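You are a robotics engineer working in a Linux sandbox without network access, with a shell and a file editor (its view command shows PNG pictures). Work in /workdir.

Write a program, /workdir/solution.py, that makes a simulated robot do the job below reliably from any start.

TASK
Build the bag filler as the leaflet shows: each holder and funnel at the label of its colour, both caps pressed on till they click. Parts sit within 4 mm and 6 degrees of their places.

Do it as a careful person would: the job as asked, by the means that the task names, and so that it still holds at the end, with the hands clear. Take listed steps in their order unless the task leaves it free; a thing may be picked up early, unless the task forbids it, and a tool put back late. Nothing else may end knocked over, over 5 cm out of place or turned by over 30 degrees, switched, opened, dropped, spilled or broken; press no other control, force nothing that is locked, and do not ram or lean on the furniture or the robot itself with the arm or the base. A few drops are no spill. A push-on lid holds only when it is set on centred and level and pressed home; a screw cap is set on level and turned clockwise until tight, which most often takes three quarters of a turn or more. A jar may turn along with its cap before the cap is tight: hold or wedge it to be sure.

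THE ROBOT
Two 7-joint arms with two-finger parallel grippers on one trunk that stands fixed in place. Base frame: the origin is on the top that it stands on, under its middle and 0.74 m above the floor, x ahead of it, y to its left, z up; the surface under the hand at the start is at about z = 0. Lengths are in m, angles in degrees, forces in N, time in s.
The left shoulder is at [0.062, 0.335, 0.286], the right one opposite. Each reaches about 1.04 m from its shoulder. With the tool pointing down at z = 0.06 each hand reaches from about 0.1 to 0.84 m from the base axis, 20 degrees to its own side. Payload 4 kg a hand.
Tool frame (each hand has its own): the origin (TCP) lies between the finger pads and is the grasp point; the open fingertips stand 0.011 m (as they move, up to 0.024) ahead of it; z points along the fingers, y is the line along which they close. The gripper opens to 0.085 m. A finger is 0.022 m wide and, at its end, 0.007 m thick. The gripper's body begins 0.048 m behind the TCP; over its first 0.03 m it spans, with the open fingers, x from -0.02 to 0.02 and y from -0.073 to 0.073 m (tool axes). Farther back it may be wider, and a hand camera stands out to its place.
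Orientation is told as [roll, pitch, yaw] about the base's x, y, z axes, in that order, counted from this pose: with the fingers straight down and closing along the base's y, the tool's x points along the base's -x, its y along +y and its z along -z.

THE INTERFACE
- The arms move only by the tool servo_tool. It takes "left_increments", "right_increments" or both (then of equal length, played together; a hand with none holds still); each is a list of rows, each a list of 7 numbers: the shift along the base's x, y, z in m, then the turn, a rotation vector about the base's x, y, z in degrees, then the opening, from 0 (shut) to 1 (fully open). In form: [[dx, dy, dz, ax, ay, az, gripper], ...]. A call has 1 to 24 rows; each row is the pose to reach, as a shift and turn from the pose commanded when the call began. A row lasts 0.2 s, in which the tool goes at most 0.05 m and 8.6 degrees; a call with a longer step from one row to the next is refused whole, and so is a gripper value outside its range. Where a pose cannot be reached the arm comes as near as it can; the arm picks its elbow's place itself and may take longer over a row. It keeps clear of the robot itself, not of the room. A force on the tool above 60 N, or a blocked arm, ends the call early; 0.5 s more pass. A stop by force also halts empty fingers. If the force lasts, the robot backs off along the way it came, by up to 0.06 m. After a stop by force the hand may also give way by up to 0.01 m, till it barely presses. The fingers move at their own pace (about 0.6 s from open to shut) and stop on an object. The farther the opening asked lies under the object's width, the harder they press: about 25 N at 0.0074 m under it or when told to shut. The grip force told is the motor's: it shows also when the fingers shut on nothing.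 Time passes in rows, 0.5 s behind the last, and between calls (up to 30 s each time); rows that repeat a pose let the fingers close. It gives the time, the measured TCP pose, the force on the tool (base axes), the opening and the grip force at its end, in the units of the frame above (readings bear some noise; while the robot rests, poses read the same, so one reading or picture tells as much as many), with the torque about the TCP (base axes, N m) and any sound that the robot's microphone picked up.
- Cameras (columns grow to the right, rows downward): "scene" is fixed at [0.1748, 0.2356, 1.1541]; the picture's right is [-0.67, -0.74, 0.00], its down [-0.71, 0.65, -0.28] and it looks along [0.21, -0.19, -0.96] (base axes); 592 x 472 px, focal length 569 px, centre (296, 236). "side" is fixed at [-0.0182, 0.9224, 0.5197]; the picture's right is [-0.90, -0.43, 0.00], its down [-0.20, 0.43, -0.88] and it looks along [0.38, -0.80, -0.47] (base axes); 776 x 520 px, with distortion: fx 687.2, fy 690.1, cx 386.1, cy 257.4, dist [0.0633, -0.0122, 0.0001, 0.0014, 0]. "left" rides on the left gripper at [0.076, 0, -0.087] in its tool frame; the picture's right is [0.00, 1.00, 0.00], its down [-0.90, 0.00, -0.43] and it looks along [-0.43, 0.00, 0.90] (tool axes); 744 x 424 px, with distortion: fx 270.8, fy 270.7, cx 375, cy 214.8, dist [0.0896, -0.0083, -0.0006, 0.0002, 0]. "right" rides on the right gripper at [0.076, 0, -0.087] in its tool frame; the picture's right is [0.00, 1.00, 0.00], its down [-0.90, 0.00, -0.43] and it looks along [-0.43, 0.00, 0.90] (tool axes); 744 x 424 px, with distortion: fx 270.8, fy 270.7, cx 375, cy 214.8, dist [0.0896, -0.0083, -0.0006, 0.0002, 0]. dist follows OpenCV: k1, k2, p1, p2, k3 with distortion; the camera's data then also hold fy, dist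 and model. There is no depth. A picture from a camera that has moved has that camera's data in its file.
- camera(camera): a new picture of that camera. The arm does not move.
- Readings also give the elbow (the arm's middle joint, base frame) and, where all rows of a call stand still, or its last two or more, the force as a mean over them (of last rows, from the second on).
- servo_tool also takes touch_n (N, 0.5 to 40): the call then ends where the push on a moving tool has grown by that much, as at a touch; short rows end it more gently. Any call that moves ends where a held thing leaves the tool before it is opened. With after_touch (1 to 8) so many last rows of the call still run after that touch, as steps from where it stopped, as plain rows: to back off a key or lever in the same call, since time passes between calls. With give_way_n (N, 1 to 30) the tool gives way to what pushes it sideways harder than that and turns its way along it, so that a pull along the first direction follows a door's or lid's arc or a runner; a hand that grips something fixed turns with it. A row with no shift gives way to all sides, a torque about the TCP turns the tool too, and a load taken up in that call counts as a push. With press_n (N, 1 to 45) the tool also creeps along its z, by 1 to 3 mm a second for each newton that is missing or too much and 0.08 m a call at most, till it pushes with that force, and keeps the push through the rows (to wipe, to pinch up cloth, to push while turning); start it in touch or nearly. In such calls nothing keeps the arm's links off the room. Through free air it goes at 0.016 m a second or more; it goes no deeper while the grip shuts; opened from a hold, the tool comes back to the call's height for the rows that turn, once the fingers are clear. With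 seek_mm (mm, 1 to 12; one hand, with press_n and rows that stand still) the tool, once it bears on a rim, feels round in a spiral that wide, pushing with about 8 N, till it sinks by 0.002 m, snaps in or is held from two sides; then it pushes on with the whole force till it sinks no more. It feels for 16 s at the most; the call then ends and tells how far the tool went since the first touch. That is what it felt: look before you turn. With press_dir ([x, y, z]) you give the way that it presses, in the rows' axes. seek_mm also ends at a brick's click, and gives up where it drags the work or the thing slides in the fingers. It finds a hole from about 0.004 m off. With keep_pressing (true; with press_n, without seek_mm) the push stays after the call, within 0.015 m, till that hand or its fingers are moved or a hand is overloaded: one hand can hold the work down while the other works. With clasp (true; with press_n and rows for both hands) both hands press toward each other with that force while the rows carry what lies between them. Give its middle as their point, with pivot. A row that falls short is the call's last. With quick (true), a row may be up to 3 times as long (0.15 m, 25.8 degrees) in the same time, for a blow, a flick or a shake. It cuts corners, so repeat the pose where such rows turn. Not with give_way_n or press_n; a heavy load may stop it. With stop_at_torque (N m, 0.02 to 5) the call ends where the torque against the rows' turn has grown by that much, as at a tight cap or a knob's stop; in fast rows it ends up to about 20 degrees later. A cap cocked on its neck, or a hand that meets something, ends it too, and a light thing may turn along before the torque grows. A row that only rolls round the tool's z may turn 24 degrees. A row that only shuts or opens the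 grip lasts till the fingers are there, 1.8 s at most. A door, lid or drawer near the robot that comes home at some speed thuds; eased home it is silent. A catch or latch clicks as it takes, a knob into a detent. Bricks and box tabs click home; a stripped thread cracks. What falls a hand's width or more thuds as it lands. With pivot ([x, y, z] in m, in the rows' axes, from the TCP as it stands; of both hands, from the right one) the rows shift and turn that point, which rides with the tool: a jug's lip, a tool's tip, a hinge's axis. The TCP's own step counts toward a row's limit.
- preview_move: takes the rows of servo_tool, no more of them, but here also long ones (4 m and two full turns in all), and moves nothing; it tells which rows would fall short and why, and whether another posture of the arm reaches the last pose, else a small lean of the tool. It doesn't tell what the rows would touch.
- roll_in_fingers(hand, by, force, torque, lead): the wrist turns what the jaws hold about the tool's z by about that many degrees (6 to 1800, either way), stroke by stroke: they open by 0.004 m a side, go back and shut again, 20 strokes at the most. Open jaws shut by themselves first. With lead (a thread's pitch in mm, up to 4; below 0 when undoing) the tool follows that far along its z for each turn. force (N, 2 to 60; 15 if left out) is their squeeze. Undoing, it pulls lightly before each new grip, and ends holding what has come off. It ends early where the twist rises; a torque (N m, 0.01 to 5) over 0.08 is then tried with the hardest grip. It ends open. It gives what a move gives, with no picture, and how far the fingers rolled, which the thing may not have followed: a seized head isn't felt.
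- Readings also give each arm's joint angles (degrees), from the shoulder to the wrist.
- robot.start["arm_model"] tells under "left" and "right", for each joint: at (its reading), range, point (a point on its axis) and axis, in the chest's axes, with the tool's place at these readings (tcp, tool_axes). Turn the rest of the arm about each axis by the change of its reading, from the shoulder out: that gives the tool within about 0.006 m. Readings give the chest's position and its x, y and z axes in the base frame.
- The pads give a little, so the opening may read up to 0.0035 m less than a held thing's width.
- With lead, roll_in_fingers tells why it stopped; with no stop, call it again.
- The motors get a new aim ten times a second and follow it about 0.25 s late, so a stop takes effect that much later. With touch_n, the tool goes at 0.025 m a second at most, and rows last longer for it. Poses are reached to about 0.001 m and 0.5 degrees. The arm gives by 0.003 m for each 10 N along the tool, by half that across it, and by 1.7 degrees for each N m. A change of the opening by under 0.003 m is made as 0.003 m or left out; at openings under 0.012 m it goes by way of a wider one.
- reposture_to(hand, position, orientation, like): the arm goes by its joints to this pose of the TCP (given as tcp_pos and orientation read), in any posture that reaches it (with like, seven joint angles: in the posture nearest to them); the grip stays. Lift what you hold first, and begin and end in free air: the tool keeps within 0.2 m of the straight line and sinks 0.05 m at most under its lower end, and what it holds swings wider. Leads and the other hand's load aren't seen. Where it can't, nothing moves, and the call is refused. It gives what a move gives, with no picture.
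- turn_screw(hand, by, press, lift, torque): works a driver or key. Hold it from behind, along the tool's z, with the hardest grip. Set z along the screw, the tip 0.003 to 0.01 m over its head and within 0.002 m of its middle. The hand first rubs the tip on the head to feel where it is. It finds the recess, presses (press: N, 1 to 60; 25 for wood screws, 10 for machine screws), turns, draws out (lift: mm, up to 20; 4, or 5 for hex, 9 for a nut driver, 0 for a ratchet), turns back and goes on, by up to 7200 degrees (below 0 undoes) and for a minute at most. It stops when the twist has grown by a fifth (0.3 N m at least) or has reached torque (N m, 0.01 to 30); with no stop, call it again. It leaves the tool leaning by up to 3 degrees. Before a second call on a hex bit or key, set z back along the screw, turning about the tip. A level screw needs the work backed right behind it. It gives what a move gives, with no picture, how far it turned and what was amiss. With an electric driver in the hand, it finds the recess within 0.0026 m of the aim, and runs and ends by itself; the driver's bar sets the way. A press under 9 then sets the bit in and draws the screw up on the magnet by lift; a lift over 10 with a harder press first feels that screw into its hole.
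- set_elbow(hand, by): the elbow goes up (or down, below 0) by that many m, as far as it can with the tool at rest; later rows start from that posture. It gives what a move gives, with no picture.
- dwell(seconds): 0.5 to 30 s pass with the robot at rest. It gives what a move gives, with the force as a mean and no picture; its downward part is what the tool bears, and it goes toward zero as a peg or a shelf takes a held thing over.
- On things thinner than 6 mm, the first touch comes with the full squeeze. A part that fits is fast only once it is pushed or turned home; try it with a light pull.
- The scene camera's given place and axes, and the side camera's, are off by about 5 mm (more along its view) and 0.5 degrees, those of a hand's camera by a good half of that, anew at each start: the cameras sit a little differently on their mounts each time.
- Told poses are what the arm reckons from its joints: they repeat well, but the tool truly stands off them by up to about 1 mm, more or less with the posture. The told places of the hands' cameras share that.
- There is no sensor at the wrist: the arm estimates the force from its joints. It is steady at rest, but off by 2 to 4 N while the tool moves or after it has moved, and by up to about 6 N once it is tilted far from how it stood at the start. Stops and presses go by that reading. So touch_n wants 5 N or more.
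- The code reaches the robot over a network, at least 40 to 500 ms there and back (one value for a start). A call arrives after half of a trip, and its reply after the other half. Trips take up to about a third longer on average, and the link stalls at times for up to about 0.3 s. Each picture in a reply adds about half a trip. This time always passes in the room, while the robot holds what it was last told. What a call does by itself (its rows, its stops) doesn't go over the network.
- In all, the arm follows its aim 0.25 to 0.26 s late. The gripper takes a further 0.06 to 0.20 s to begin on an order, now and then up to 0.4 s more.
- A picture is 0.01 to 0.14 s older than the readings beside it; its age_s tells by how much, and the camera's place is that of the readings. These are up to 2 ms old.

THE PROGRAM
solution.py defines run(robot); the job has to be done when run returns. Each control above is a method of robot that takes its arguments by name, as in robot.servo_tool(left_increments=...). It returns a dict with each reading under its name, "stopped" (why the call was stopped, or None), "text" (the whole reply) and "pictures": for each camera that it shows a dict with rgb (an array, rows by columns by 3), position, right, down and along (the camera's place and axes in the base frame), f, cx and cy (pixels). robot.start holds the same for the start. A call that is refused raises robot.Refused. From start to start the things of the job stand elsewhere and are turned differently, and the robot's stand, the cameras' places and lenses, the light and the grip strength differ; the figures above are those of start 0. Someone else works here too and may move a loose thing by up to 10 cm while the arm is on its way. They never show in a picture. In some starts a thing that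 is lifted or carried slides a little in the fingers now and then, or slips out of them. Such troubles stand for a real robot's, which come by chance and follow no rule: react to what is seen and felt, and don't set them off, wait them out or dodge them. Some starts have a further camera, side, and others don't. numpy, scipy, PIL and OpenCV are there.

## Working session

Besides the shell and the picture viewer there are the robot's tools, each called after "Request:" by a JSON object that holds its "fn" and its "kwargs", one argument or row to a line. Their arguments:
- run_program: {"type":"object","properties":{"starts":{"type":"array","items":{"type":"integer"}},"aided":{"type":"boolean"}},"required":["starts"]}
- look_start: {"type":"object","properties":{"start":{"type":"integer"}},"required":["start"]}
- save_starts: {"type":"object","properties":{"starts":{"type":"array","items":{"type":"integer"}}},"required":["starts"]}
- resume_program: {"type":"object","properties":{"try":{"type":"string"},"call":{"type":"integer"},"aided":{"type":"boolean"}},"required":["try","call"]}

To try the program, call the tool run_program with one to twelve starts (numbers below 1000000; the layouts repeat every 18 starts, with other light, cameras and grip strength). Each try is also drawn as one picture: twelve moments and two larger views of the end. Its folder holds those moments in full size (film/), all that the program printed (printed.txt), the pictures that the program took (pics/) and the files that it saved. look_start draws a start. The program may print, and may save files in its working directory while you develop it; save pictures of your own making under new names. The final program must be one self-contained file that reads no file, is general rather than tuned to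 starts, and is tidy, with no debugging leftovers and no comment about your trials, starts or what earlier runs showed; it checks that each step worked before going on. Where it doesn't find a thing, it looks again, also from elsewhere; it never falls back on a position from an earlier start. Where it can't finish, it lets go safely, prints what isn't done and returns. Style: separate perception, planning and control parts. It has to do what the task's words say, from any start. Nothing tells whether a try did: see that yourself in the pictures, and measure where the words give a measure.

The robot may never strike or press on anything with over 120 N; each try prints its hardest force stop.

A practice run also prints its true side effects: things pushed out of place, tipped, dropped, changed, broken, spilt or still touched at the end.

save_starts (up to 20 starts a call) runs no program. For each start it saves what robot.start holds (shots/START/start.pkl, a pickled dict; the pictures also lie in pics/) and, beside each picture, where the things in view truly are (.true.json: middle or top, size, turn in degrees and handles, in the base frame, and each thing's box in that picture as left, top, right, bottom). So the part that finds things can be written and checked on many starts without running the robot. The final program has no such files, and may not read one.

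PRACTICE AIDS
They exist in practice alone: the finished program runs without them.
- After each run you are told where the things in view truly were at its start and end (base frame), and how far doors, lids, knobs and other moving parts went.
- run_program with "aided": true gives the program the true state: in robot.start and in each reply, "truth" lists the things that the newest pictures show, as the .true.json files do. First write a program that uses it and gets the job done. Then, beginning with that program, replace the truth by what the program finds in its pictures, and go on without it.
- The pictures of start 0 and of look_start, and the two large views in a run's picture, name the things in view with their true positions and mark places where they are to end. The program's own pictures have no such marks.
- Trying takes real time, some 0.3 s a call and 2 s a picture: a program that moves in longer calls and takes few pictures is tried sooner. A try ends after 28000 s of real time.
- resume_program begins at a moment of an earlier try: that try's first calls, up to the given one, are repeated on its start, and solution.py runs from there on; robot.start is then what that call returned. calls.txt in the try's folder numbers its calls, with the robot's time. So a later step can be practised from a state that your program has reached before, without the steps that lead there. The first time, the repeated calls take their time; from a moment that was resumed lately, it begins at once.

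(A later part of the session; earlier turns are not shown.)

```bash
cd /workdir; cat src/40_kin.py
```

```text
# ======================================================================================================
# Planning: the arm's kinematics and its room
# ======================================================================================================

HANDS = ("left", "right")
TOOL_DOWN = np.diag([-1.0, 1.0, -1.0, 1.0])
CAMERA_MOUNT = frame(Y, unit(np.array([-0.903, 0, -0.429])), unit(np.array([-0.429, 0, 0.903])), (0.076, 0, -0.087))
FULL_OPENING = 0.085
UPPER_ARM, FOREARM, WRIST_TO_TCP = 0.4208, 0.3143, 0.3095
JOINT_LOW = np.array([-172, -123, -125, 10, -172, 5, -172])
JOINT_HIGH = np.array([172, 123, 125, 144, 172, 115, 172])
JOINT_RESERVE = np.array([6, 4, 6, 1.5, 6, 4, 6])
STEEPEST_SLOPE, DEEPEST_GRAZE = 2.0, -0.015
SWIVELS = (-75, -55, -40, -25, 0, 25, 40, 55, 75)


def fingertip_lead(opening):
    """How far the fingertips stand ahead of the TCP: the fingers swing on links as they close."""
    return np.sqrt(0.0575 ** 2 - (opening / 2 - 0.0057) ** 2) - 0.0328


def finger_spheres(opening):
    """The pads of both fingers as rows of x, y, z and radius in the tool frame."""
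    tip, inner = fingertip_lead(opening), opening / 2
    return np.array([(x, side * (inner + radius), tip - back, radius)
                     for side in (-1, 1)
                     for back, radius in ((0.003, 0.0037), (0.011, 0.0045), (0.02, 0.0055), (0.031, 0.007))
                     for x in (radius - 0.0115, 0, 0.0115 - radius)])


def finger_corners(opening):
    return np.array([(x, side * (opening / 2 + out), fingertip_lead(opening), 0)
                     for side in (-1, 1) for out in (0, 0.007) for x in (-0.011, 0.011)])


def hand_spheres(opening):
    """The gripper behind its pads, with the wrist and the cameras."""
    tip, inner = fingertip_lead(opening), opening / 2
    knuckle = 0.063 - 0.012 * (1 - opening / FULL_OPENING)
    links = [(inner + 0.009, tip - 0.045, 0.012), (inner + 0.022, tip - 0.052, 0.011),
             ((inner + 0.022 + knuckle) / 2, tip - 0.073, 0.012), (knuckle, tip - 0.094, 0.013),
             (inner / 2 + 0.011, tip / 2 - 0.063, 0.013), (0.035, -0.085, 0.018)]
    rows = [(x, side * y, z, radius) for y, z, radius in links for side in (-1, 1) for x in (-0.007, 0.007)]
    rows += [(0, 0, -0.087, 0.024), (0, 0, -0.11, 0.043), (0, 0, -0.145, 0.048), (0, 0, -0.185, 0.048),
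             (0, 0, -0.225, 0.046), (0, 0, -0.265, 0.046),
             (0.082, 0, -0.098, 0.023), (0.052, 0, -0.112, 0.015), (-0.038, 0, -0.103, 0.022),
             (0.057, -0.027, -0.158, 0.026), (0.057, 0, -0.158, 0.026), (0.057, 0.027, -0.158, 0.026)]
    return np.array(rows)


def gripper_spheres(opening):
    return np.vstack([finger_spheres(opening), hand_spheres(opening)])


def spheres_at(poses, spheres):
    """The spheres' middles for each of the poses."""
    return spheres[:, :3] @ poses[:, :3, :3].transpose(0, 2, 1) + poses[:, None, :3, 3]


def sphere_gaps(solids, poses, spheres):
    """For each pose, the least gap between the spheres and the solids."""
    return (distance_to(solids, spheres_at(np.asarray(poses), spheres)) - spheres[:, 3]).min(1)


class Kinematics:
    """One arm. Postures are rows of seven joint angles, as the robot reads them."""

    LINK_RADII = np.array([0.076, 0.052, 0.052, 0.052, 0.055, 0.055, 0.05, 0.046, 0.045, 0.045, 0.045])

    def __init__(self, hand):
        side = 1 if hand == "left" else -1
        self.shoulder = np.array([0.06, 0.33 * side, 0.2859])
        self.signs = np.array([-side, 1, side, 1, side, 1, side])
        self.offsets = [self.shoulder, 0 * X, 0.0118 * side * Y, UPPER_ARM * Z, -0.0128 * side * Y,
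                        FOREARM * Z, -0.0003 * side * Y]
        self.column = cylinder(0.05, (0, 0.33), *self.shoulder[:2])

    def chain(self, postures):
        """Tool poses, and a point on and the direction of each joint's axis."""
        angles = np.radians(np.atleast_2d(postures) * self.signs)
        count = len(angles)
        axes, place = np.tile(np.eye(3), (count, 1, 1)), np.zeros((count, 3))
        points, directions = np.zeros((2, count, 7, 3))
        for joint, offset in enumerate(self.offsets):
            about, first, second = (1, 2, 0) if joint % 2 else (2, 0, 1)
            place = place + axes @ offset
            points[:, joint], directions[:, joint] = place, axes[:, :, about] * self.signs[joint]
            cos, sin = np.cos(angles[:, joint, None]), np.sin(angles[:, joint, None])
            a, b = axes[:, :, first].copy(), axes[:, :, second].copy()
            axes[:, :, first], axes[:, :, second] = cos * a + sin * b, cos * b - sin * a
        tools = np.tile(np.eye(4), (count, 1, 1))
        tools[:, :3, :3] = axes * [-1, -1, 1]
        tools[:, :3, 3] = place + WRIST_TO_TCP * axes[:, :, 2]
        return tools, points, directions

    def tool(self, posture):
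        return self.chain(posture)[0][0]

    def links(self, postures):
        """Tool poses, and the middles of the spheres that cover the arm from the shoulder to the wrist."""
        tools, points, directions = self.chain(postures)
        shoulder, elbow, wrist = points[:, 1], points[:, 3], points[:, 5]
        spheres = [shoulder + share * (elbow - shoulder) for share in (0, 0.25, 0.5, 0.75)]
        spheres += [elbow + side * directions[:, 3] for side in (-0.022, 0.022)]
        spheres += [elbow + share * (wrist - elbow) for share in (0.25, 0.5, 0.75)]
        spheres += [wrist + side * directions[:, 5] for side in (-0.015, 0.015)]
        return tools, np.stack(spheres, 1)

    def follow(self, postures, goal, steps=6):
        """Where the arm ends when it takes the tool straight to the goal with the least joint motion."""
        postures = np.array(np.atleast_2d(postures), float)
        for left in list(range(steps, 0, -1)) + [1, 1, 1]:
            tools, points, directions = self.chain(postures)
            miss = np.hstack([goal[..., :3, 3] - tools[:, :3, 3], Rotation.from_matrix(
                goal[..., :3, :3] @ tools[:, :3, :3].transpose(0, 2, 1)).as_rotvec()])
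            jacobian = np.concatenate([np.cross(directions, tools[:, None, :3, 3] - points), directions], 2)
            weights = np.linalg.solve(jacobian.transpose(0, 2, 1) @ jacobian + 1e-5 * np.eye(6), miss[..., None])
            postures += np.degrees(np.clip(jacobian @ weights / left, -0.5, 0.5))[..., 0]
        return postures, (np.linalg.norm(miss, axis=1) < 0.001) & in_range(postures)

    def track(self, posture, poses):
        """The postures in which the arm takes the tool through closely spaced poses, as far as it gets."""
        postures = []
        for pose in poses:
            posture, good = self.follow(posture, pose, steps=1)
            if not good[0]:
                break
            postures.append(posture[0])
        return np.reshape(postures, (-1, 7))

    def postures(self, goal, swivels=SWIVELS):
        """Postures within the joints' ranges that put the tool at the goal, for some swivels of the elbow."""
        to_wrist = goal[:3, 3] - WRIST_TO_TCP * goal[:3, 2] - self.shoulder
        span = np.linalg.norm(to_wrist)
        if not 0.23 < span < 0.735:
            return np.zeros((0, 7))
        bend = np.arccos((span ** 2 - UPPER_ARM ** 2 - FOREARM ** 2) / (2 * UPPER_ARM * FOREARM))
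        along = (span ** 2 + UPPER_ARM ** 2 - FOREARM ** 2) / (2 * span)
        aside = unit(np.cross(Z, to_wrist))
        above = np.cross(to_wrist / span, aside)
        guesses = []
        for swivel in np.radians(swivels):
            elbow = along * to_wrist / span + np.sqrt(UPPER_ARM ** 2 - along ** 2) * (
                np.cos(swivel) * above + np.sin(swivel) * aside)
            upper, fore = unit(elbow), unit(to_wrist - elbow)
            hinge = unit(np.cross(upper, fore))
            shoulder = np.column_stack([np.cross(hinge, upper), hinge, upper])
            wrist = np.array([np.cross(hinge, fore), hinge, fore]) @ goal[:3, :3] * [-1, -1, 1]
            guesses += [np.r_[self._ball_angles(shoulder, flip), bend, self._ball_angles(wrist, 1)] for flip in (1, -1)]
        postures, good = self.follow(np.degrees(guesses) * self.signs, goal, steps=1)
        return postures[good & in_range(postures, JOINT_RESERVE)]

    @staticmethod
    def _ball_angles(axes, flip):
        return (np.arctan2(flip * axes[1, 2], flip * axes[0, 2]), flip * np.arccos(np.clip(axes[2, 2], -1, 1)),
                np.arctan2(flip * axes[2, 1], -flip * axes[2, 0]))

    def solids(self, posture):
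        """The whole arm as an obstacle."""
        tools, middles = self.links(posture)
        hand = gripper_spheres(FULL_OPENING)
        hand = hand[(hand[:, 3] > 0.02) | (hand[:, 0] == 0)]
        radii = self.LINK_RADII[0], *self.LINK_RADII[1:] + 0.015
        balls = [*zip(middles[0], radii), *zip(carry(tools[0], hand[:, :3]), hand[:, 3] + 0.02)]
        return [self.column] + [Solid(shift(*middle), (radius,) * 3, radius) for middle, radius in balls]


class Space:
    """What one arm, with the spheres that ride on its tool, has to keep clear of."""

    LINK_GAP, LEAST_LINK_GAP = 0.022, 0.013

    def __init__(self, arm, solids, riders, gap=0.018):
        self.arm, self.solids, self.riders, self.gap = arm, solids, riders, gap

    def link_gaps(self, postures):
        """For each posture, the least gap of the arm's links to the solids and to what rides on the tool. The robot
        would keep its hand off its shoulder by itself, but by a swing of the elbow that takes no heed of the room."""
        tools, middles = self.arm.links(postures)
        gaps = distance_to(self.solids, middles)
        to_riders = np.linalg.norm(spheres_at(tools, self.riders)[:, None] - middles[:, :4, None], axis=3)
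        gaps[:, :4] = np.minimum(gaps[:, :4], (to_riders - self.riders[:, 3]).min(2))
        return (gaps - self.arm.LINK_RADII).min(1)

    def rider_gaps(self, postures):
        """For each posture, the gap of each sphere that rides on the tool."""
        points = spheres_at(self.arm.chain(postures)[0], self.riders)
        return distance_to([*self.solids, self.arm.column], points, 0.08) - self.riders[:, 3]

    def judge(self, postures):
        """Which postures of a run are free, and which will do: near a tight end, the run may be about as tight."""
        gone = 0.0003 * np.r_[0, np.cumsum(np.abs(np.diff(postures, axis=0)).max(1))][:, None]
        free, after_start, before_end = np.ones((3, len(postures)), bool)
        for gaps, wanted in ((self.link_gaps(postures)[:, None], self.LINK_GAP), (self.rider_gaps(postures), self.gap)):
            free &= gaps.min(1) > wanted
            for good, each in ((after_start, gaps[0] + gone - 0.002), (before_end, gaps[-1] + gone[-1] - gone - 0.002)):
                good &= (gaps > np.clip(each.min(1, keepdims=True), np.minimum(each, 0.004), wanted)).all(1)
        return free, after_start, before_end

    def clear_along(self, postures):
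        _, after_start, before_end = self.judge(postures)
        return (after_start | before_end).all()

    def passable(self, start, end):
        return all(self.clear_along(joint_line(start, end, spacing)) for spacing in (10.0, 2.0))

    def lead_on(self, postures, onward, gap, reserve=1.0):
        """Which postures let the tool go on through the onward poses, with that gap and so many degrees to spare."""
        good = self.link_gaps(postures) > gap
        for pose in onward:
            postures, reached = self.arm.follow(postures, pose)
            good &= reached & in_range(postures, reserve) & (self.link_gaps(postures) > gap)
        return good

    def postures(self, goal, onward=()):
        postures = self.arm.postures(goal)
        return postures[self.lead_on(postures, onward, self.LINK_GAP)] if len(postures) else postures

    def route(self, start, goal, onward=(), seed=0):
        """Closely spaced postures from start to a goal pose or a goal posture; None if none are found."""
        if np.ndim(goal) == 1:
            ends = np.array([goal], float)
        elif sphere_gaps(self.solids, [goal], self.riders)[0] < DEEPEST_GRAZE:
            return None
        else:
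            line = pose_line(self.arm.tool(start), goal, 0.015, 3.0)
            run = self.arm.track(start, line)
            if len(run) == len(line) and self.lead_on(run[-1:], onward, self.LINK_GAP * 0.8)[0] \
                    and self.clear_along(np.vstack([start, run])):
                return run
            ends = self.postures(goal, onward)
        corners = len(ends) and self._search(start, ends, np.random.default_rng(seed))
        return np.vstack([joint_line(a, b, 3.0)[1:] for a, b in itertools.pairwise(corners)]) if corners else None

    def _search(self, start, ends, chance, rounds=500):
        """The corners of a free path, found by growing paths from the start and from the ends till they meet."""
        nearest = ends[np.argmin(joint_travel(ends, start))]
        if self.passable(start, nearest):
            return [start, nearest]
        trees, found = ([[start]], [[end] for end in ends]), []
        for _ in range(rounds):
            own, other = sorted(trees, key=lambda tree: len(tree) * chance.uniform())
            near, far = (tree[chance.integers(len(tree))][-1] for tree in (own, other))
            first = self._grow(own, self._sample(near, far, chance))
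            second = first and self._grow(other, first[-1])
            if second and np.allclose(first[-1], second[-1]):
                found.append(self._shortened((first + second[-2::-1])[::1 if own is trees[0] else -1], chance))
            if len(found) == 3:
                break
        return min(found, key=lambda path: joint_travel(np.array(path[1:]), path[:-1]).sum(), default=None)

    def _grow(self, tree, target):
        """Adds to the tree the path that ends nearest to the target, led on towards it for as long as that is free."""
        path = tree[np.argmin(joint_travel(np.array([path[-1] for path in tree]), target))]
        line = joint_line(path[-1], target, 3.0)
        free, good, _ = self.judge(line)
        reached = np.flatnonzero(free & np.logical_and.accumulate(good))
        if len(reached) and reached[-1] >= min(3, len(line) - 1):
            tree.append([*path, line[reached[-1]]])
            return tree[-1]
        return None

    def _sample(self, near, far, chance, count=12):
        """A posture on or beside the way from near to far, its tool much where theirs are; a free one if it can be."""
        share = chance.uniform() ** 2
        goal = nudged(self.arm.tool(near), share * step_between(self.arm.tool(near), self.arm.tool(far)))
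        steps = chance.normal((0, 0, 0.03, 0, 0, 0), (0.06, 0.06, 0.04, 0.2, 0.2, 0.2), (count, 6))
        goals = np.array([nudged(goal, step) for step in steps])
        postures = self.arm.follow(near + share * (far - near) + chance.normal(0, 30, (count, 7)), goals, steps=1)[0]
        postures = np.clip(postures, JOINT_LOW + 2 * JOINT_RESERVE, JOINT_HIGH - 2 * JOINT_RESERVE)
        return postures[np.argmax(self._free(postures))]

    def _free(self, postures):
        return self.judge(postures)[0]

    def _shortened(self, corners, chance, cuts=20):
        """The path with free short cuts taken between chance points on it."""
        for _ in range(cuts if len(corners) > 2 else 0):
            first, last = np.sort(chance.choice(len(corners) - 1, 2, replace=False))
            start, end = (corners[index] + share * (corners[index + 1] - corners[index])
                          for index, share in zip((first, last), chance.uniform(size=2)))
            if self._free([start, end]).all() and self.passable(start, end):
                corners = [*corners[:first + 1], start, end, *corners[last + 1:]]
        for index in range(len(corners) - 2, 0, -1):
            if self.passable(corners[index - 1], corners[index + 1]):
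                del corners[index]
        return corners

    def lowered(self, start, route):
        """The route with the tool kept as low as there is room for, so that a load has not far to fall."""
        postures = route = np.vstack([start, route])
        tools, rooms, free = self.arm.chain(route)[0], np.zeros(len(route)), np.ones(len(route), bool)
        free[[0, -1]] = False
        for depth in np.arange(0.008, 0.3, 0.008):
            postures, reached = self.arm.follow(postures, shift(z=-depth) @ tools, steps=1)
            free &= reached & self._free(postures)
            rooms[free] = depth - 0.004
        gone = np.r_[0, np.cumsum(np.linalg.norm(np.diff(tools[:, :3, 3], axis=0), axis=1))]
        drops = (rooms + STEEPEST_SLOPE * np.abs(gone - gone[:, None])).min(1)
        for share in (1, 0.8, 0.5):
            postures, reached = self.arm.follow(route, np.array([shift(z=-share * drop) for drop in drops]) @ tools)
            run = np.vstack([joint_line(a, b, 3.0)[1:] for a, b in itertools.pairwise(postures)])
            if reached.all() and self.clear_along(np.vstack([start, run])):
                return run
        return route[1:]

    def safe_drift(self, posture, route):
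        """How many of the route's tool poses the arm can run through while it picks its elbow itself."""
        run = self.arm.track(posture, self.arm.chain(route)[0])
        if not len(run):
            return 0
        planned = route[:len(run)]
        floor = np.minimum(self.link_gaps(planned) - 0.004, self.LEAST_LINK_GAP)
        good = (self.link_gaps(run) > floor) & (np.abs(run - planned).max(1) < 32)
        rider_floor = np.minimum(self.rider_gaps(planned).min(1), self.gap) - 0.008
        good &= self.rider_gaps((run + planned) / 2).min(1) > rider_floor
        return len(run) if good.all() else int(np.argmin(good))


def in_range(postures, reserve=0):
    return ((postures > JOINT_LOW + reserve) & (postures < JOINT_HIGH - reserve)).all(-1)


def joint_travel(a, b):
    return np.linalg.norm((a - b) * [1, 1, 1, 1, 0.7, 0.7, 0.5], axis=-1)


def joint_line(start, end, spacing):
    return np.linspace(start, end, int(np.abs(end - start).max() / spacing) + 2)


def pose_line(start, end, metres, degrees):
    """Poses after start, up to end, in equal steps no longer than given."""
    step = step_between(start, end)
    count = int(max(np.linalg.norm(step[:3]) / metres, np.degrees(np.linalg.norm(step[3:])) / degrees)) + 1
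    return [nudged(start, step * (index + 1) / count) for index in range(count)]
```

```bash
cd /workdir; cat src/70_job.py
```

```text
# ======================================================================================================
# Control: looking and getting about
# ======================================================================================================

SURVEY = {
    "right": [(0.42, -0.34, 180), (0.42, -0.14, 180), (0.42, 0.06, 180), (0.28, 0.02, 180), (0.28, -0.16, 180),
              (0.28, -0.36, 180), (0.33, -0.36, 90), (0.33, -0.2, 90), (0.33, -0.04, 90)],
    "left": [(0.42, 0.2, 180), (0.42, 0.45, 180), (0.42, 0.68, 180), (0.28, 0.7, 180), (0.28, 0.48, 180),
             (0.28, 0.24, 180), (0.33, 0.22, 270), (0.33, 0.4, 270), (0.33, 0.58, 270)]}
SURVEY_SHIFTS = ((0, 0, 0), (-0.04, -0.08, 35), (0.07, 0.08, -35))
MOST_OLD_VIEWS = 40


class Scout:
    """Takes the hands through free air, and keeps the scene up to date from their cameras."""

    def __init__(self, robot):
        self.link = Link(robot)
        self.hands = {name: Hand(self.link, name) for name in HANDS}
        self.scene, self.survey_shifts = None, itertools.cycle(SURVEY_SHIFTS)
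        self.room = read_room([self.look(hand) for hand in self.hands.values()])

    def look(self, hand):
        return hand.view(self.link.robot.camera(camera=hand.name)["pictures"][hand.name])

    def space(self, hand, unseen=()):
        """The hand's obstacles."""
        idle = self.hands[other_hand(hand.name)]
        known = solids_of(self.scene.things, rough_solids) if self.scene else self.room.unseen_leaflet
        riders = gripper_spheres(hand.opening)
        return Space(hand.arm, [*self.room.solids, *idle.arm.solids(idle.posture), *known, *unseen],
                     np.vstack([riders, load_spheres(hand.load)]) if hand.load else riders)

    def wary_space(self, hand):
        """The hand's obstacles, and the whole table as high as a missing part may stand; the hand rises above that."""
        heights = [kind.shape.high[2] for kind, _ in self.scene.missing()] if self.scene else [UPRIGHT.shape.high[2]]
        if not heights:
            return self.space(hand)
        depth = max(heights) + BOARD_TOP - hand.aim[2, 3]
        if depth > 0:
            hand.travel(self.space(hand), shift(z=depth + 0.04) @ hand.aim)
        return self.space(hand, self.room.unseen(max(heights)))

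    def park(self, hand):
        return hand.travel(self.wary_space(hand), PARKED[hand.name])

    def alone(self, name):
        """That hand, with the other arm out of its way."""
        hand, idle = self.hands[name], self.hands[other_hand(name)]
        if not (self.park(idle) or self.park(hand) and self.park(idle)):
            raise Setback(f"the {idle.name} arm found no way back")
        return hand

    def go(self, hand, goal, onward=()):
        if not hand.travel(self.space(hand), goal, onward):
            raise Setback(f"the {hand.name} arm found no way")

    def views_from(self, name, choices):
        """For each list of tool poses, a view from the first that the hand can get to."""
        hand, views = self.alone(name), []
        for poses in choices:
            space = self.wary_space(hand)
            free = sphere_gaps(space.solids, poses, space.riders) > TRAVEL_GAP
            if any(hand.travel(space, pose) for pose in itertools.compress(poses, free)):
                views.append(self.look(hand))
        return views

    def nearer_hand(self, place):
        return min(HANDS, key=lambda name: np.linalg.norm(self.hands[name].arm.shoulder - place))

    def views_of(self, target, distances, bearings=(-50, 50), name=None):
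        """Views of a place from several sides, by default with the nearer hand; bearing 0 faces from its shoulder."""
        name = name or self.nearer_hand(target)
        outward = heading(target - self.hands[name].arm.shoulder)
        return self.views_from(name, [viewpoints(target, distances, outward + bearing) for bearing in bearings])

    def survey(self):
        """Views of the whole table, each time from other places."""
        dx, dy, turned = next(self.survey_shifts)
        return [view for name, stations in SURVEY.items() for view in self.views_from(name, [
            [shift(x + dx, y + dy, z) @ turn(Z, yaw + turned) @ TOOL_DOWN for z in (0.21, 0.25, 0.29)]
            for x, y, yaw in stations])]

    def explore(self):
        """Finds the room, the base and all parts, and calibrates the arms on them."""
        views, base = [], None
        for _ in SURVEY_SHIFTS:
            if base is None:
                views += self.survey()
                base = find_base(views)
        if base is None:
            raise Defeat("the base is nowhere to be seen")
        self.room = read_room(views)
        calibrate([base], views, (0.015, 0.003))
        self.scene = Scene(self.room, base, views)
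        self.scene.revise(views, anyhow=False)
        views += [view for name in HANDS for view in self.views_of(base.middle, (0.2, 0.24, 0.28), (-80, 0, 80), name)]
        calibrate([base, *self.scene.loose], views, (0.006, 0.002))
        self.scene.refit(views)
        self.search(views)

    def look_round(self, place):
        """Revises the scene from views round the place, and gives them."""
        views = self.views_of(place * [1, 1, 0], (0.25, 0.29, 0.33, 0.38), (-75, 0, 75))
        self.scene.revise(views)
        return views

    def look_over(self):
        """Revises the scene from views of the filler from all round, and gives them."""
        middle = self.scene.base.middle + 0.1 * Z
        views = [view for name in HANDS for view in self.views_of(middle, (0.24, 0.28, 0.32), (-70, 40), name)]
        self.scene.revise(views)
        self.scene.review(views)
        return views

    def search(self, views):
        """Settles all doubts, and adds views of the whole table to those given for as long as something is missing."""
        for surveys_left in range(len(SURVEY_SHIFTS), -1, -1):
            for _ in range(3):
                doubted = [thing for thing in self.scene.loose if thing.doubted]
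                views += [view for thing in doubted for view in self.inspect(thing)]
                if doubted:
                    self.scene.revise(views)
            if not self.scene.missing() and not self.scene.base.doubted:
                return
            if surveys_left:
                views[:] = views[-MOST_OLD_VIEWS:] + self.survey()
                self.scene.revise(views)
        raise Defeat(f"the {next(iter(self.scene.missing()), (BASE,))[0].name} is nowhere to be seen")

    def inspect(self, thing):
        """Has a close look, from all round, at how a loose thing rests, and gives the views."""
        views, first = [], self.nearer_hand(thing.middle)
        for name in (first, other_hand(first)):
            if len(views) < 3:
                views += self.views_of(thing.middle, (0.16, 0.19, 0.23, 0.28), (-130, -45, 45, 130), name)
        self.scene.identify(thing, views)
        return views


# ======================================================================================================
# Control: taking and setting parts
# ======================================================================================================

SQUEEZE, TOUCH, ENTRY_HEIGHT = 0.008, 6.0, 0.006


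class Fitter:
    """Carries out moves, and checks each part of them."""

    def __init__(self, scout):
        self.scout, self.scene = scout, scout.scene

    def shove(self, shove):
        hand, thing = self.scout.alone(shove.hand), shove.thing
        hand.set_opening(0)
        self.scout.go(hand, shove.hover, [shove.start, shove.end])
        hand.move(shove.hover)
        thing.doubted = True
        if not hand.feel(shove.start, 0.005, TOUCH):
            hand.feel(shove.end, 0.005, 1.5 * TOUCH)
            thing.pose = shift(*(hand.pose - shove.start)[:2, 3]) @ thing.pose
            hand.feel(shove.start, 0.005, 2 * TOUCH)
        hand.move(hand.aim @ shift(z=-apart(shove.hover, hand.aim)[0]))

    def transfer(self, transfer):
        hand = self.scout.alone(transfer.taking.hand)
        self.take(hand, transfer.taking)
        self.put(hand, transfer.setting, transfer.slot)

    def take(self, hand, stance):
        thing = stance.thing
        self.scout.go(hand, stance.hover, [stance.tool, stance.above])
        hand.set_opening(stance.opening)
        view = self.scout.look(hand)
        self._expect(thing, self.scene.still_has(thing, view, 0.006), "is not as it was seen before")
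        if self.scene.notice(view, but=thing):
            raise Setback(f"something near the {thing.kind.name} seems to have been moved")
        hand.move(stance.hover)
        try:
            self._grasp(hand, stance)
        except Setback:
            self._let_go(hand, stance)
            raise
        hand.move(stance.above)

    def _grasp(self, hand, stance):
        thing, width = stance.thing, stance.grip.width
        if hand.feel(stance.tool, 0.005, TOUCH):
            hand.feel(stance.tool, 0.005, 1.5 * TOUCH)
        self._expect(thing, hand.is_at(stance.tool, 0.003), "can't be reached with the fingers")
        view = self.scout.look(hand)
        self._expect(thing, self.scene.still_has(thing, view, 0.003, DOUBTFUL), "isn't between the fingers")
        hand.set_opening(max(width - SQUEEZE, 0))
        self._expect(thing, -0.0045 < hand.opening - width < 0.003, "has not been gripped properly")
        x, _, z = carry(inverse(stance.tool), hand.pose[:3, 3])
        self._expect(thing, not hand.feel(shift(z=0.012) @ hand.aim, 0.004, 2 * TOUCH) or hand.opening < width - 0.0055,
                     "doesn't come free")
        self.scene.loose.remove(thing)
        grip = Grip(stance.grip.tool @ shift(x, 0, z), width)
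        hand.load = Load(thing, grip, replace(stance, grip=grip, thing=thing.at(thing.pose)))

    @staticmethod
    def _expect(thing, condition, otherwise):
        if not condition:
            thing.doubted = True
            raise Setback(f"the {thing.kind.name} {otherwise}")

    def _let_go(self, hand, stance):
        hand.load = None
        hand.set_opening(stance.opening)
        clear = shift(*stance.back) @ hand.aim
        if hand.feel(shift(*0.02 * unit(stance.back)) @ hand.aim, 0.005, 2 * TOUCH):
            hand.set_opening(min(stance.opening + 0.008, FULL_OPENING))
        hand.move(clear)

    def _lined_up(self, hand, stance, slot):
        """The stance, set right for how the load sits in the fingers and, given a slot, for where that is."""
        view, load = self.scout.look(hand), hand.load
        downs = [-Z, -hand.pose[:3, :3] @ load.origin.tool[2, :3]]
        held = seen_in_hand(load.thing.at(hand.pose @ inverse(load.origin.grip.tool)), view,
                            downs[:1 + (angle_between(*downs) > 10)])
        grip = load.grip = Grip(inverse(held.pose) @ hand.pose, load.grip.width)
        goal = self.scene.locate(slot, view, held) if slot else stance.thing
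        if goal is None:
            raise Setback(f"the place for the {slot.name} is not where it was", stance.thing.middle)
        lined = replace(stance, grip=grip, thing=goal)
        dx, dy, dz = lined.tool[:3, 3] - stance.tool[:3, 3]
        if np.hypot(dx, dy) < 0.006 and dz > -0.008 and apart(lined.tool, stance.tool)[1] < 5:
            return lined
        fresh = Planner(self.scene).stance(hand.name, grip, goal)
        if fresh is None:
            raise Setback(f"the {goal.kind.name} has moved too far in the fingers")
        hand.move(shift(z=max(fresh.above[2, 3] - hand.aim[2, 3], 0.005)) @ hand.aim)
        self.scout.go(hand, fresh.above, [fresh.tool, fresh.hover])
        return fresh

    def put(self, hand, stance, slot=None):
        thing, sighted = hand.load.thing, slot
        if slot and slot.kind is DECK:
            if not any(hand.travel(self.scout.space(hand), stance.above @ shift(y=aside)) for aside in (0.07, -0.07)):
                raise Setback("the base can't be seen past the deck")
            stance, sighted = self._lined_up(hand, stance, slot), None
        self.scout.go(hand, stance.above, [stance.tool, stance.hover])
        stance = self._lined_up(hand, stance, sighted)
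        if slot:
            stance = self._insert(hand, stance, slot, sighted)
        else:
            self._lower(hand, stance, 0)
        self._release(hand, stance, stance.thing.pose)
        if slot:
            self.confirm(hand, thing, slot)
        else:
            thing.doubted = not self.scene.still_has(thing, self.scout.look(hand), 0.006)

    def _release(self, hand, stance, pose):
        """Lets go of the load, which stays at that pose but is doubted till it has been seen there."""
        thing = hand.load.thing
        thing.pose, thing.examined, thing.doubted = pose, False, True
        self.scene.loose.append(thing)
        self._let_go(hand, stance)

    @staticmethod
    def _lower(hand, stance, depth):
        """Lowers the load till it rests on something; how far above its goal that is."""
        hand.move(shift(z=depth + ENTRY_HEIGHT) @ stance.tool)
        hand.feel(shift(z=-0.01) @ stance.tool, 0.002, TOUCH)
        return hand.pose[2, 3] - stance.tool[2, 3]

    def _insert(self, hand, stance, slot, sighted):
        """Lowers the load into the slot. Where it lands on the rim, or seems to have slid so far in the fingers
        that the rim can't be told from the seat, the hand feels round for the way in."""
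        for spiral in (3, 5, 5):
            hand.move(shift(z=slot.depth + ENTRY_HEIGHT) @ stance.tool)
            stance = self._lined_up(hand, stance, sighted)
            slide = (stance.tool - replace(stance, grip=hand.load.origin.grip).tool)[2, 3]
            if self._lower(hand, stance, slot.depth) > SEATED_METRES or slide > slot.depth / 2:
                hand.press(9, seek_mm=spiral)
            if hand.pose[2, 3] - stance.tool[2, 3] < min(slot.depth / 2, 0.008):
                return stance
            rise = stance.tool[2, 3] + slot.depth + ENTRY_HEIGHT - hand.aim[2, 3]
            hand.feel(shift(z=rise) @ hand.aim, 0.004, 2 * TOUCH)
        raise Setback(f"the {slot.name} would not go in")

    def confirm(self, hand, thing, slot):
        """Sees that the thing sits in the slot."""
        view = self.scout.look(hand)
        self._expect(thing, self.scene.sits_in(thing, slot, view), "doesn't sit right in its place")
        self.scene.notice(view, but=thing)
        self.seat(thing, slot, [hand.name, other_hand(hand.name)])

    def seat(self, thing, slot, names):
        """Counts the thing as in its place; a cap only once one of the hands has pressed it home."""
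        if slot.short:
            planner, cap = Planner(self.scene, [thing]), thing.at(levelled(thing.pose))
            stance = next(filter(None, (planner.stance(name, FINGERTIPS_OVER_CAP, cap, 10) for name in names)), None)
            self._expect(thing, stance and self._press_home(stance, self.scene.part_in(slot)), "would not click on")
        self.scene.seat(thing, slot)

    def _press_home(self, stance, seated):
        """Presses on a cap with the shut fingertips; whether it clicked, or is home already."""
        hand = self.scout.alone(stance.hand)
        self.scout.go(hand, stance.hover, [stance.tool])
        hand.set_opening(0)
        hand.move(stance.tool)
        hand.snapped = False
        hand.feel(shift(z=-2 * PRESS_RUN) @ stance.tool, 0.002, TOUCH)
        hand.press(24)
        if not hand.snapped:
            hand.press(40)
        height = hand.pose[2, 3] - (seated.pose @ FINGERTIPS_OVER_CAP.tool)[2, 3] + PRESS_RUN
        hand.move(stance.hover)
        return hand.snapped or abs(height) < 0.001

    def unload(self, hand):
        """Sets what the hand holds back where it was taken, or else at a free spot, or else down as it is."""
        load, planner = hand.load, Planner(self.scene)
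        hand.feel(shift(z=0.03) @ hand.aim, 0.005, 2 * TOUCH)
        places = itertools.chain([load.origin.thing], planner.rests(load.thing, hand.name))
        stance = next(filter(None, (planner.stance(hand.name, load.grip, place) for place in places)), None)
        with contextlib.suppress(Setback):
            if stance:
                self.put(hand, stance)
        if hand.load:
            hand.travel(self.scout.space(hand), shift(z=0.03) @ load.origin.above)
            hand.feel(shift(z=-hand.aim[2, 3]) @ hand.aim, 0.005, TOUCH)
            self._release(hand, load.origin, hand.pose @ inverse(load.grip.tool))


# ======================================================================================================
# Control: the job
# ======================================================================================================

MOST_TRIES_A_PART = 16


class Job:
    """Fills the slots step by step, and after a setback goes on from what the cameras then show."""

    def __init__(self, robot):
        self.scout = Scout(robot)
        self.checked = False

    def make_sure(self, place, afresh):
        """Frees the hands, and looks closely at whatever is in doubt, or is next and doesn't simply stand.
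        Afresh, it seeks the next parts all over the table as if they had never been seen."""
        scene = self.scout.scene
        self.free_hands()
        views = [] if place is None else self.scout.look_round(place)
        if afresh:
            scene.forget_next_parts()
        if any(part.doubted for part in scene.seated.values()):
            views += self.scout.look_over()
        self.scout.search(views)
        for thing, slot in scene.next_parts():
            if not thing.examined and (thing.pose[2, 2] < 0.995 or scene.is_in(thing, slot)):
                thing.doubted = True
        self.scout.search(views)

    def advance(self, chance):
        """Brings one part into its slot or towards it; after each step of the leaflet, looks the filler over."""
        scene, fitter = self.scout.scene, Fitter(self.scout)
        if scene.awaits_review() or not scene.open_slots():
            self.scout.look_over()
            self.checked = not scene.open_slots()
            return
        for thing, slot in scene.next_parts():
            if scene.is_in(thing, slot):
                fitter.seat(thing, slot, HANDS)
                return
        move = next_move(scene, chance)
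        if move is None:
            for thing, _ in scene.next_parts():
                thing.doubted = True
            raise Setback(f"no way was found to bring the {scene.open_slots()[0].name} to its place")
        (fitter.shove if isinstance(move, Shove) else fitter.transfer)(move)

    def free_hands(self):
        for hand in self.scout.hands.values():
            if hand.load:
                Fitter(self.scout).unload(hand)

    def build(self):
        place, afresh, tries, setbacks, most_seated = None, False, 0, 0, 0
        while not self.checked:
            if tries == MOST_TRIES_A_PART:
                raise Defeat("there have been too many setbacks in a row")
            tries += 1
            try:
                if self.scout.scene is None:
                    self.scout.explore()
                self.make_sure(place, afresh)
                self.advance(np.random.default_rng(tries) if setbacks > 1 or tries > 4 else None)
                place, afresh = None, False
            except Setback as setback:
                print(f"Setback: {setback}.")
                setbacks += 1
                place, afresh = setback.place, setbacks % 4 == 0
            if self.scout.scene and len(self.scout.scene.seated) > most_seated:
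                tries, setbacks, most_seated = 0, 0, len(self.scout.scene.seated)

    def finish(self):
        """Lets go, takes the hands out of the way and tells what isn't done."""
        for step in (self.free_hands, *(partial(self.scout.park, hand) for hand in self.scout.hands.values())):
            with contextlib.suppress(Setback):
                step()
        scene = self.scout.scene
        undone = [slot.name for slot in scene.slots if slot not in scene.seated] if scene else ["all parts"]
        print(f"Not in place: {', '.join(undone)}." if undone else "The bag filler is built.")


def run(robot):
    job = Job(robot)
    try:
        job.build()
    except Defeat as defeat:
        print(f"Giving up: {defeat}.")
    except (robot.Refused, ArithmeticError, LookupError, ValueError, cv2.error) as error:
        print(f"Giving up after an error: {error!r}.")
    job.finish()
```

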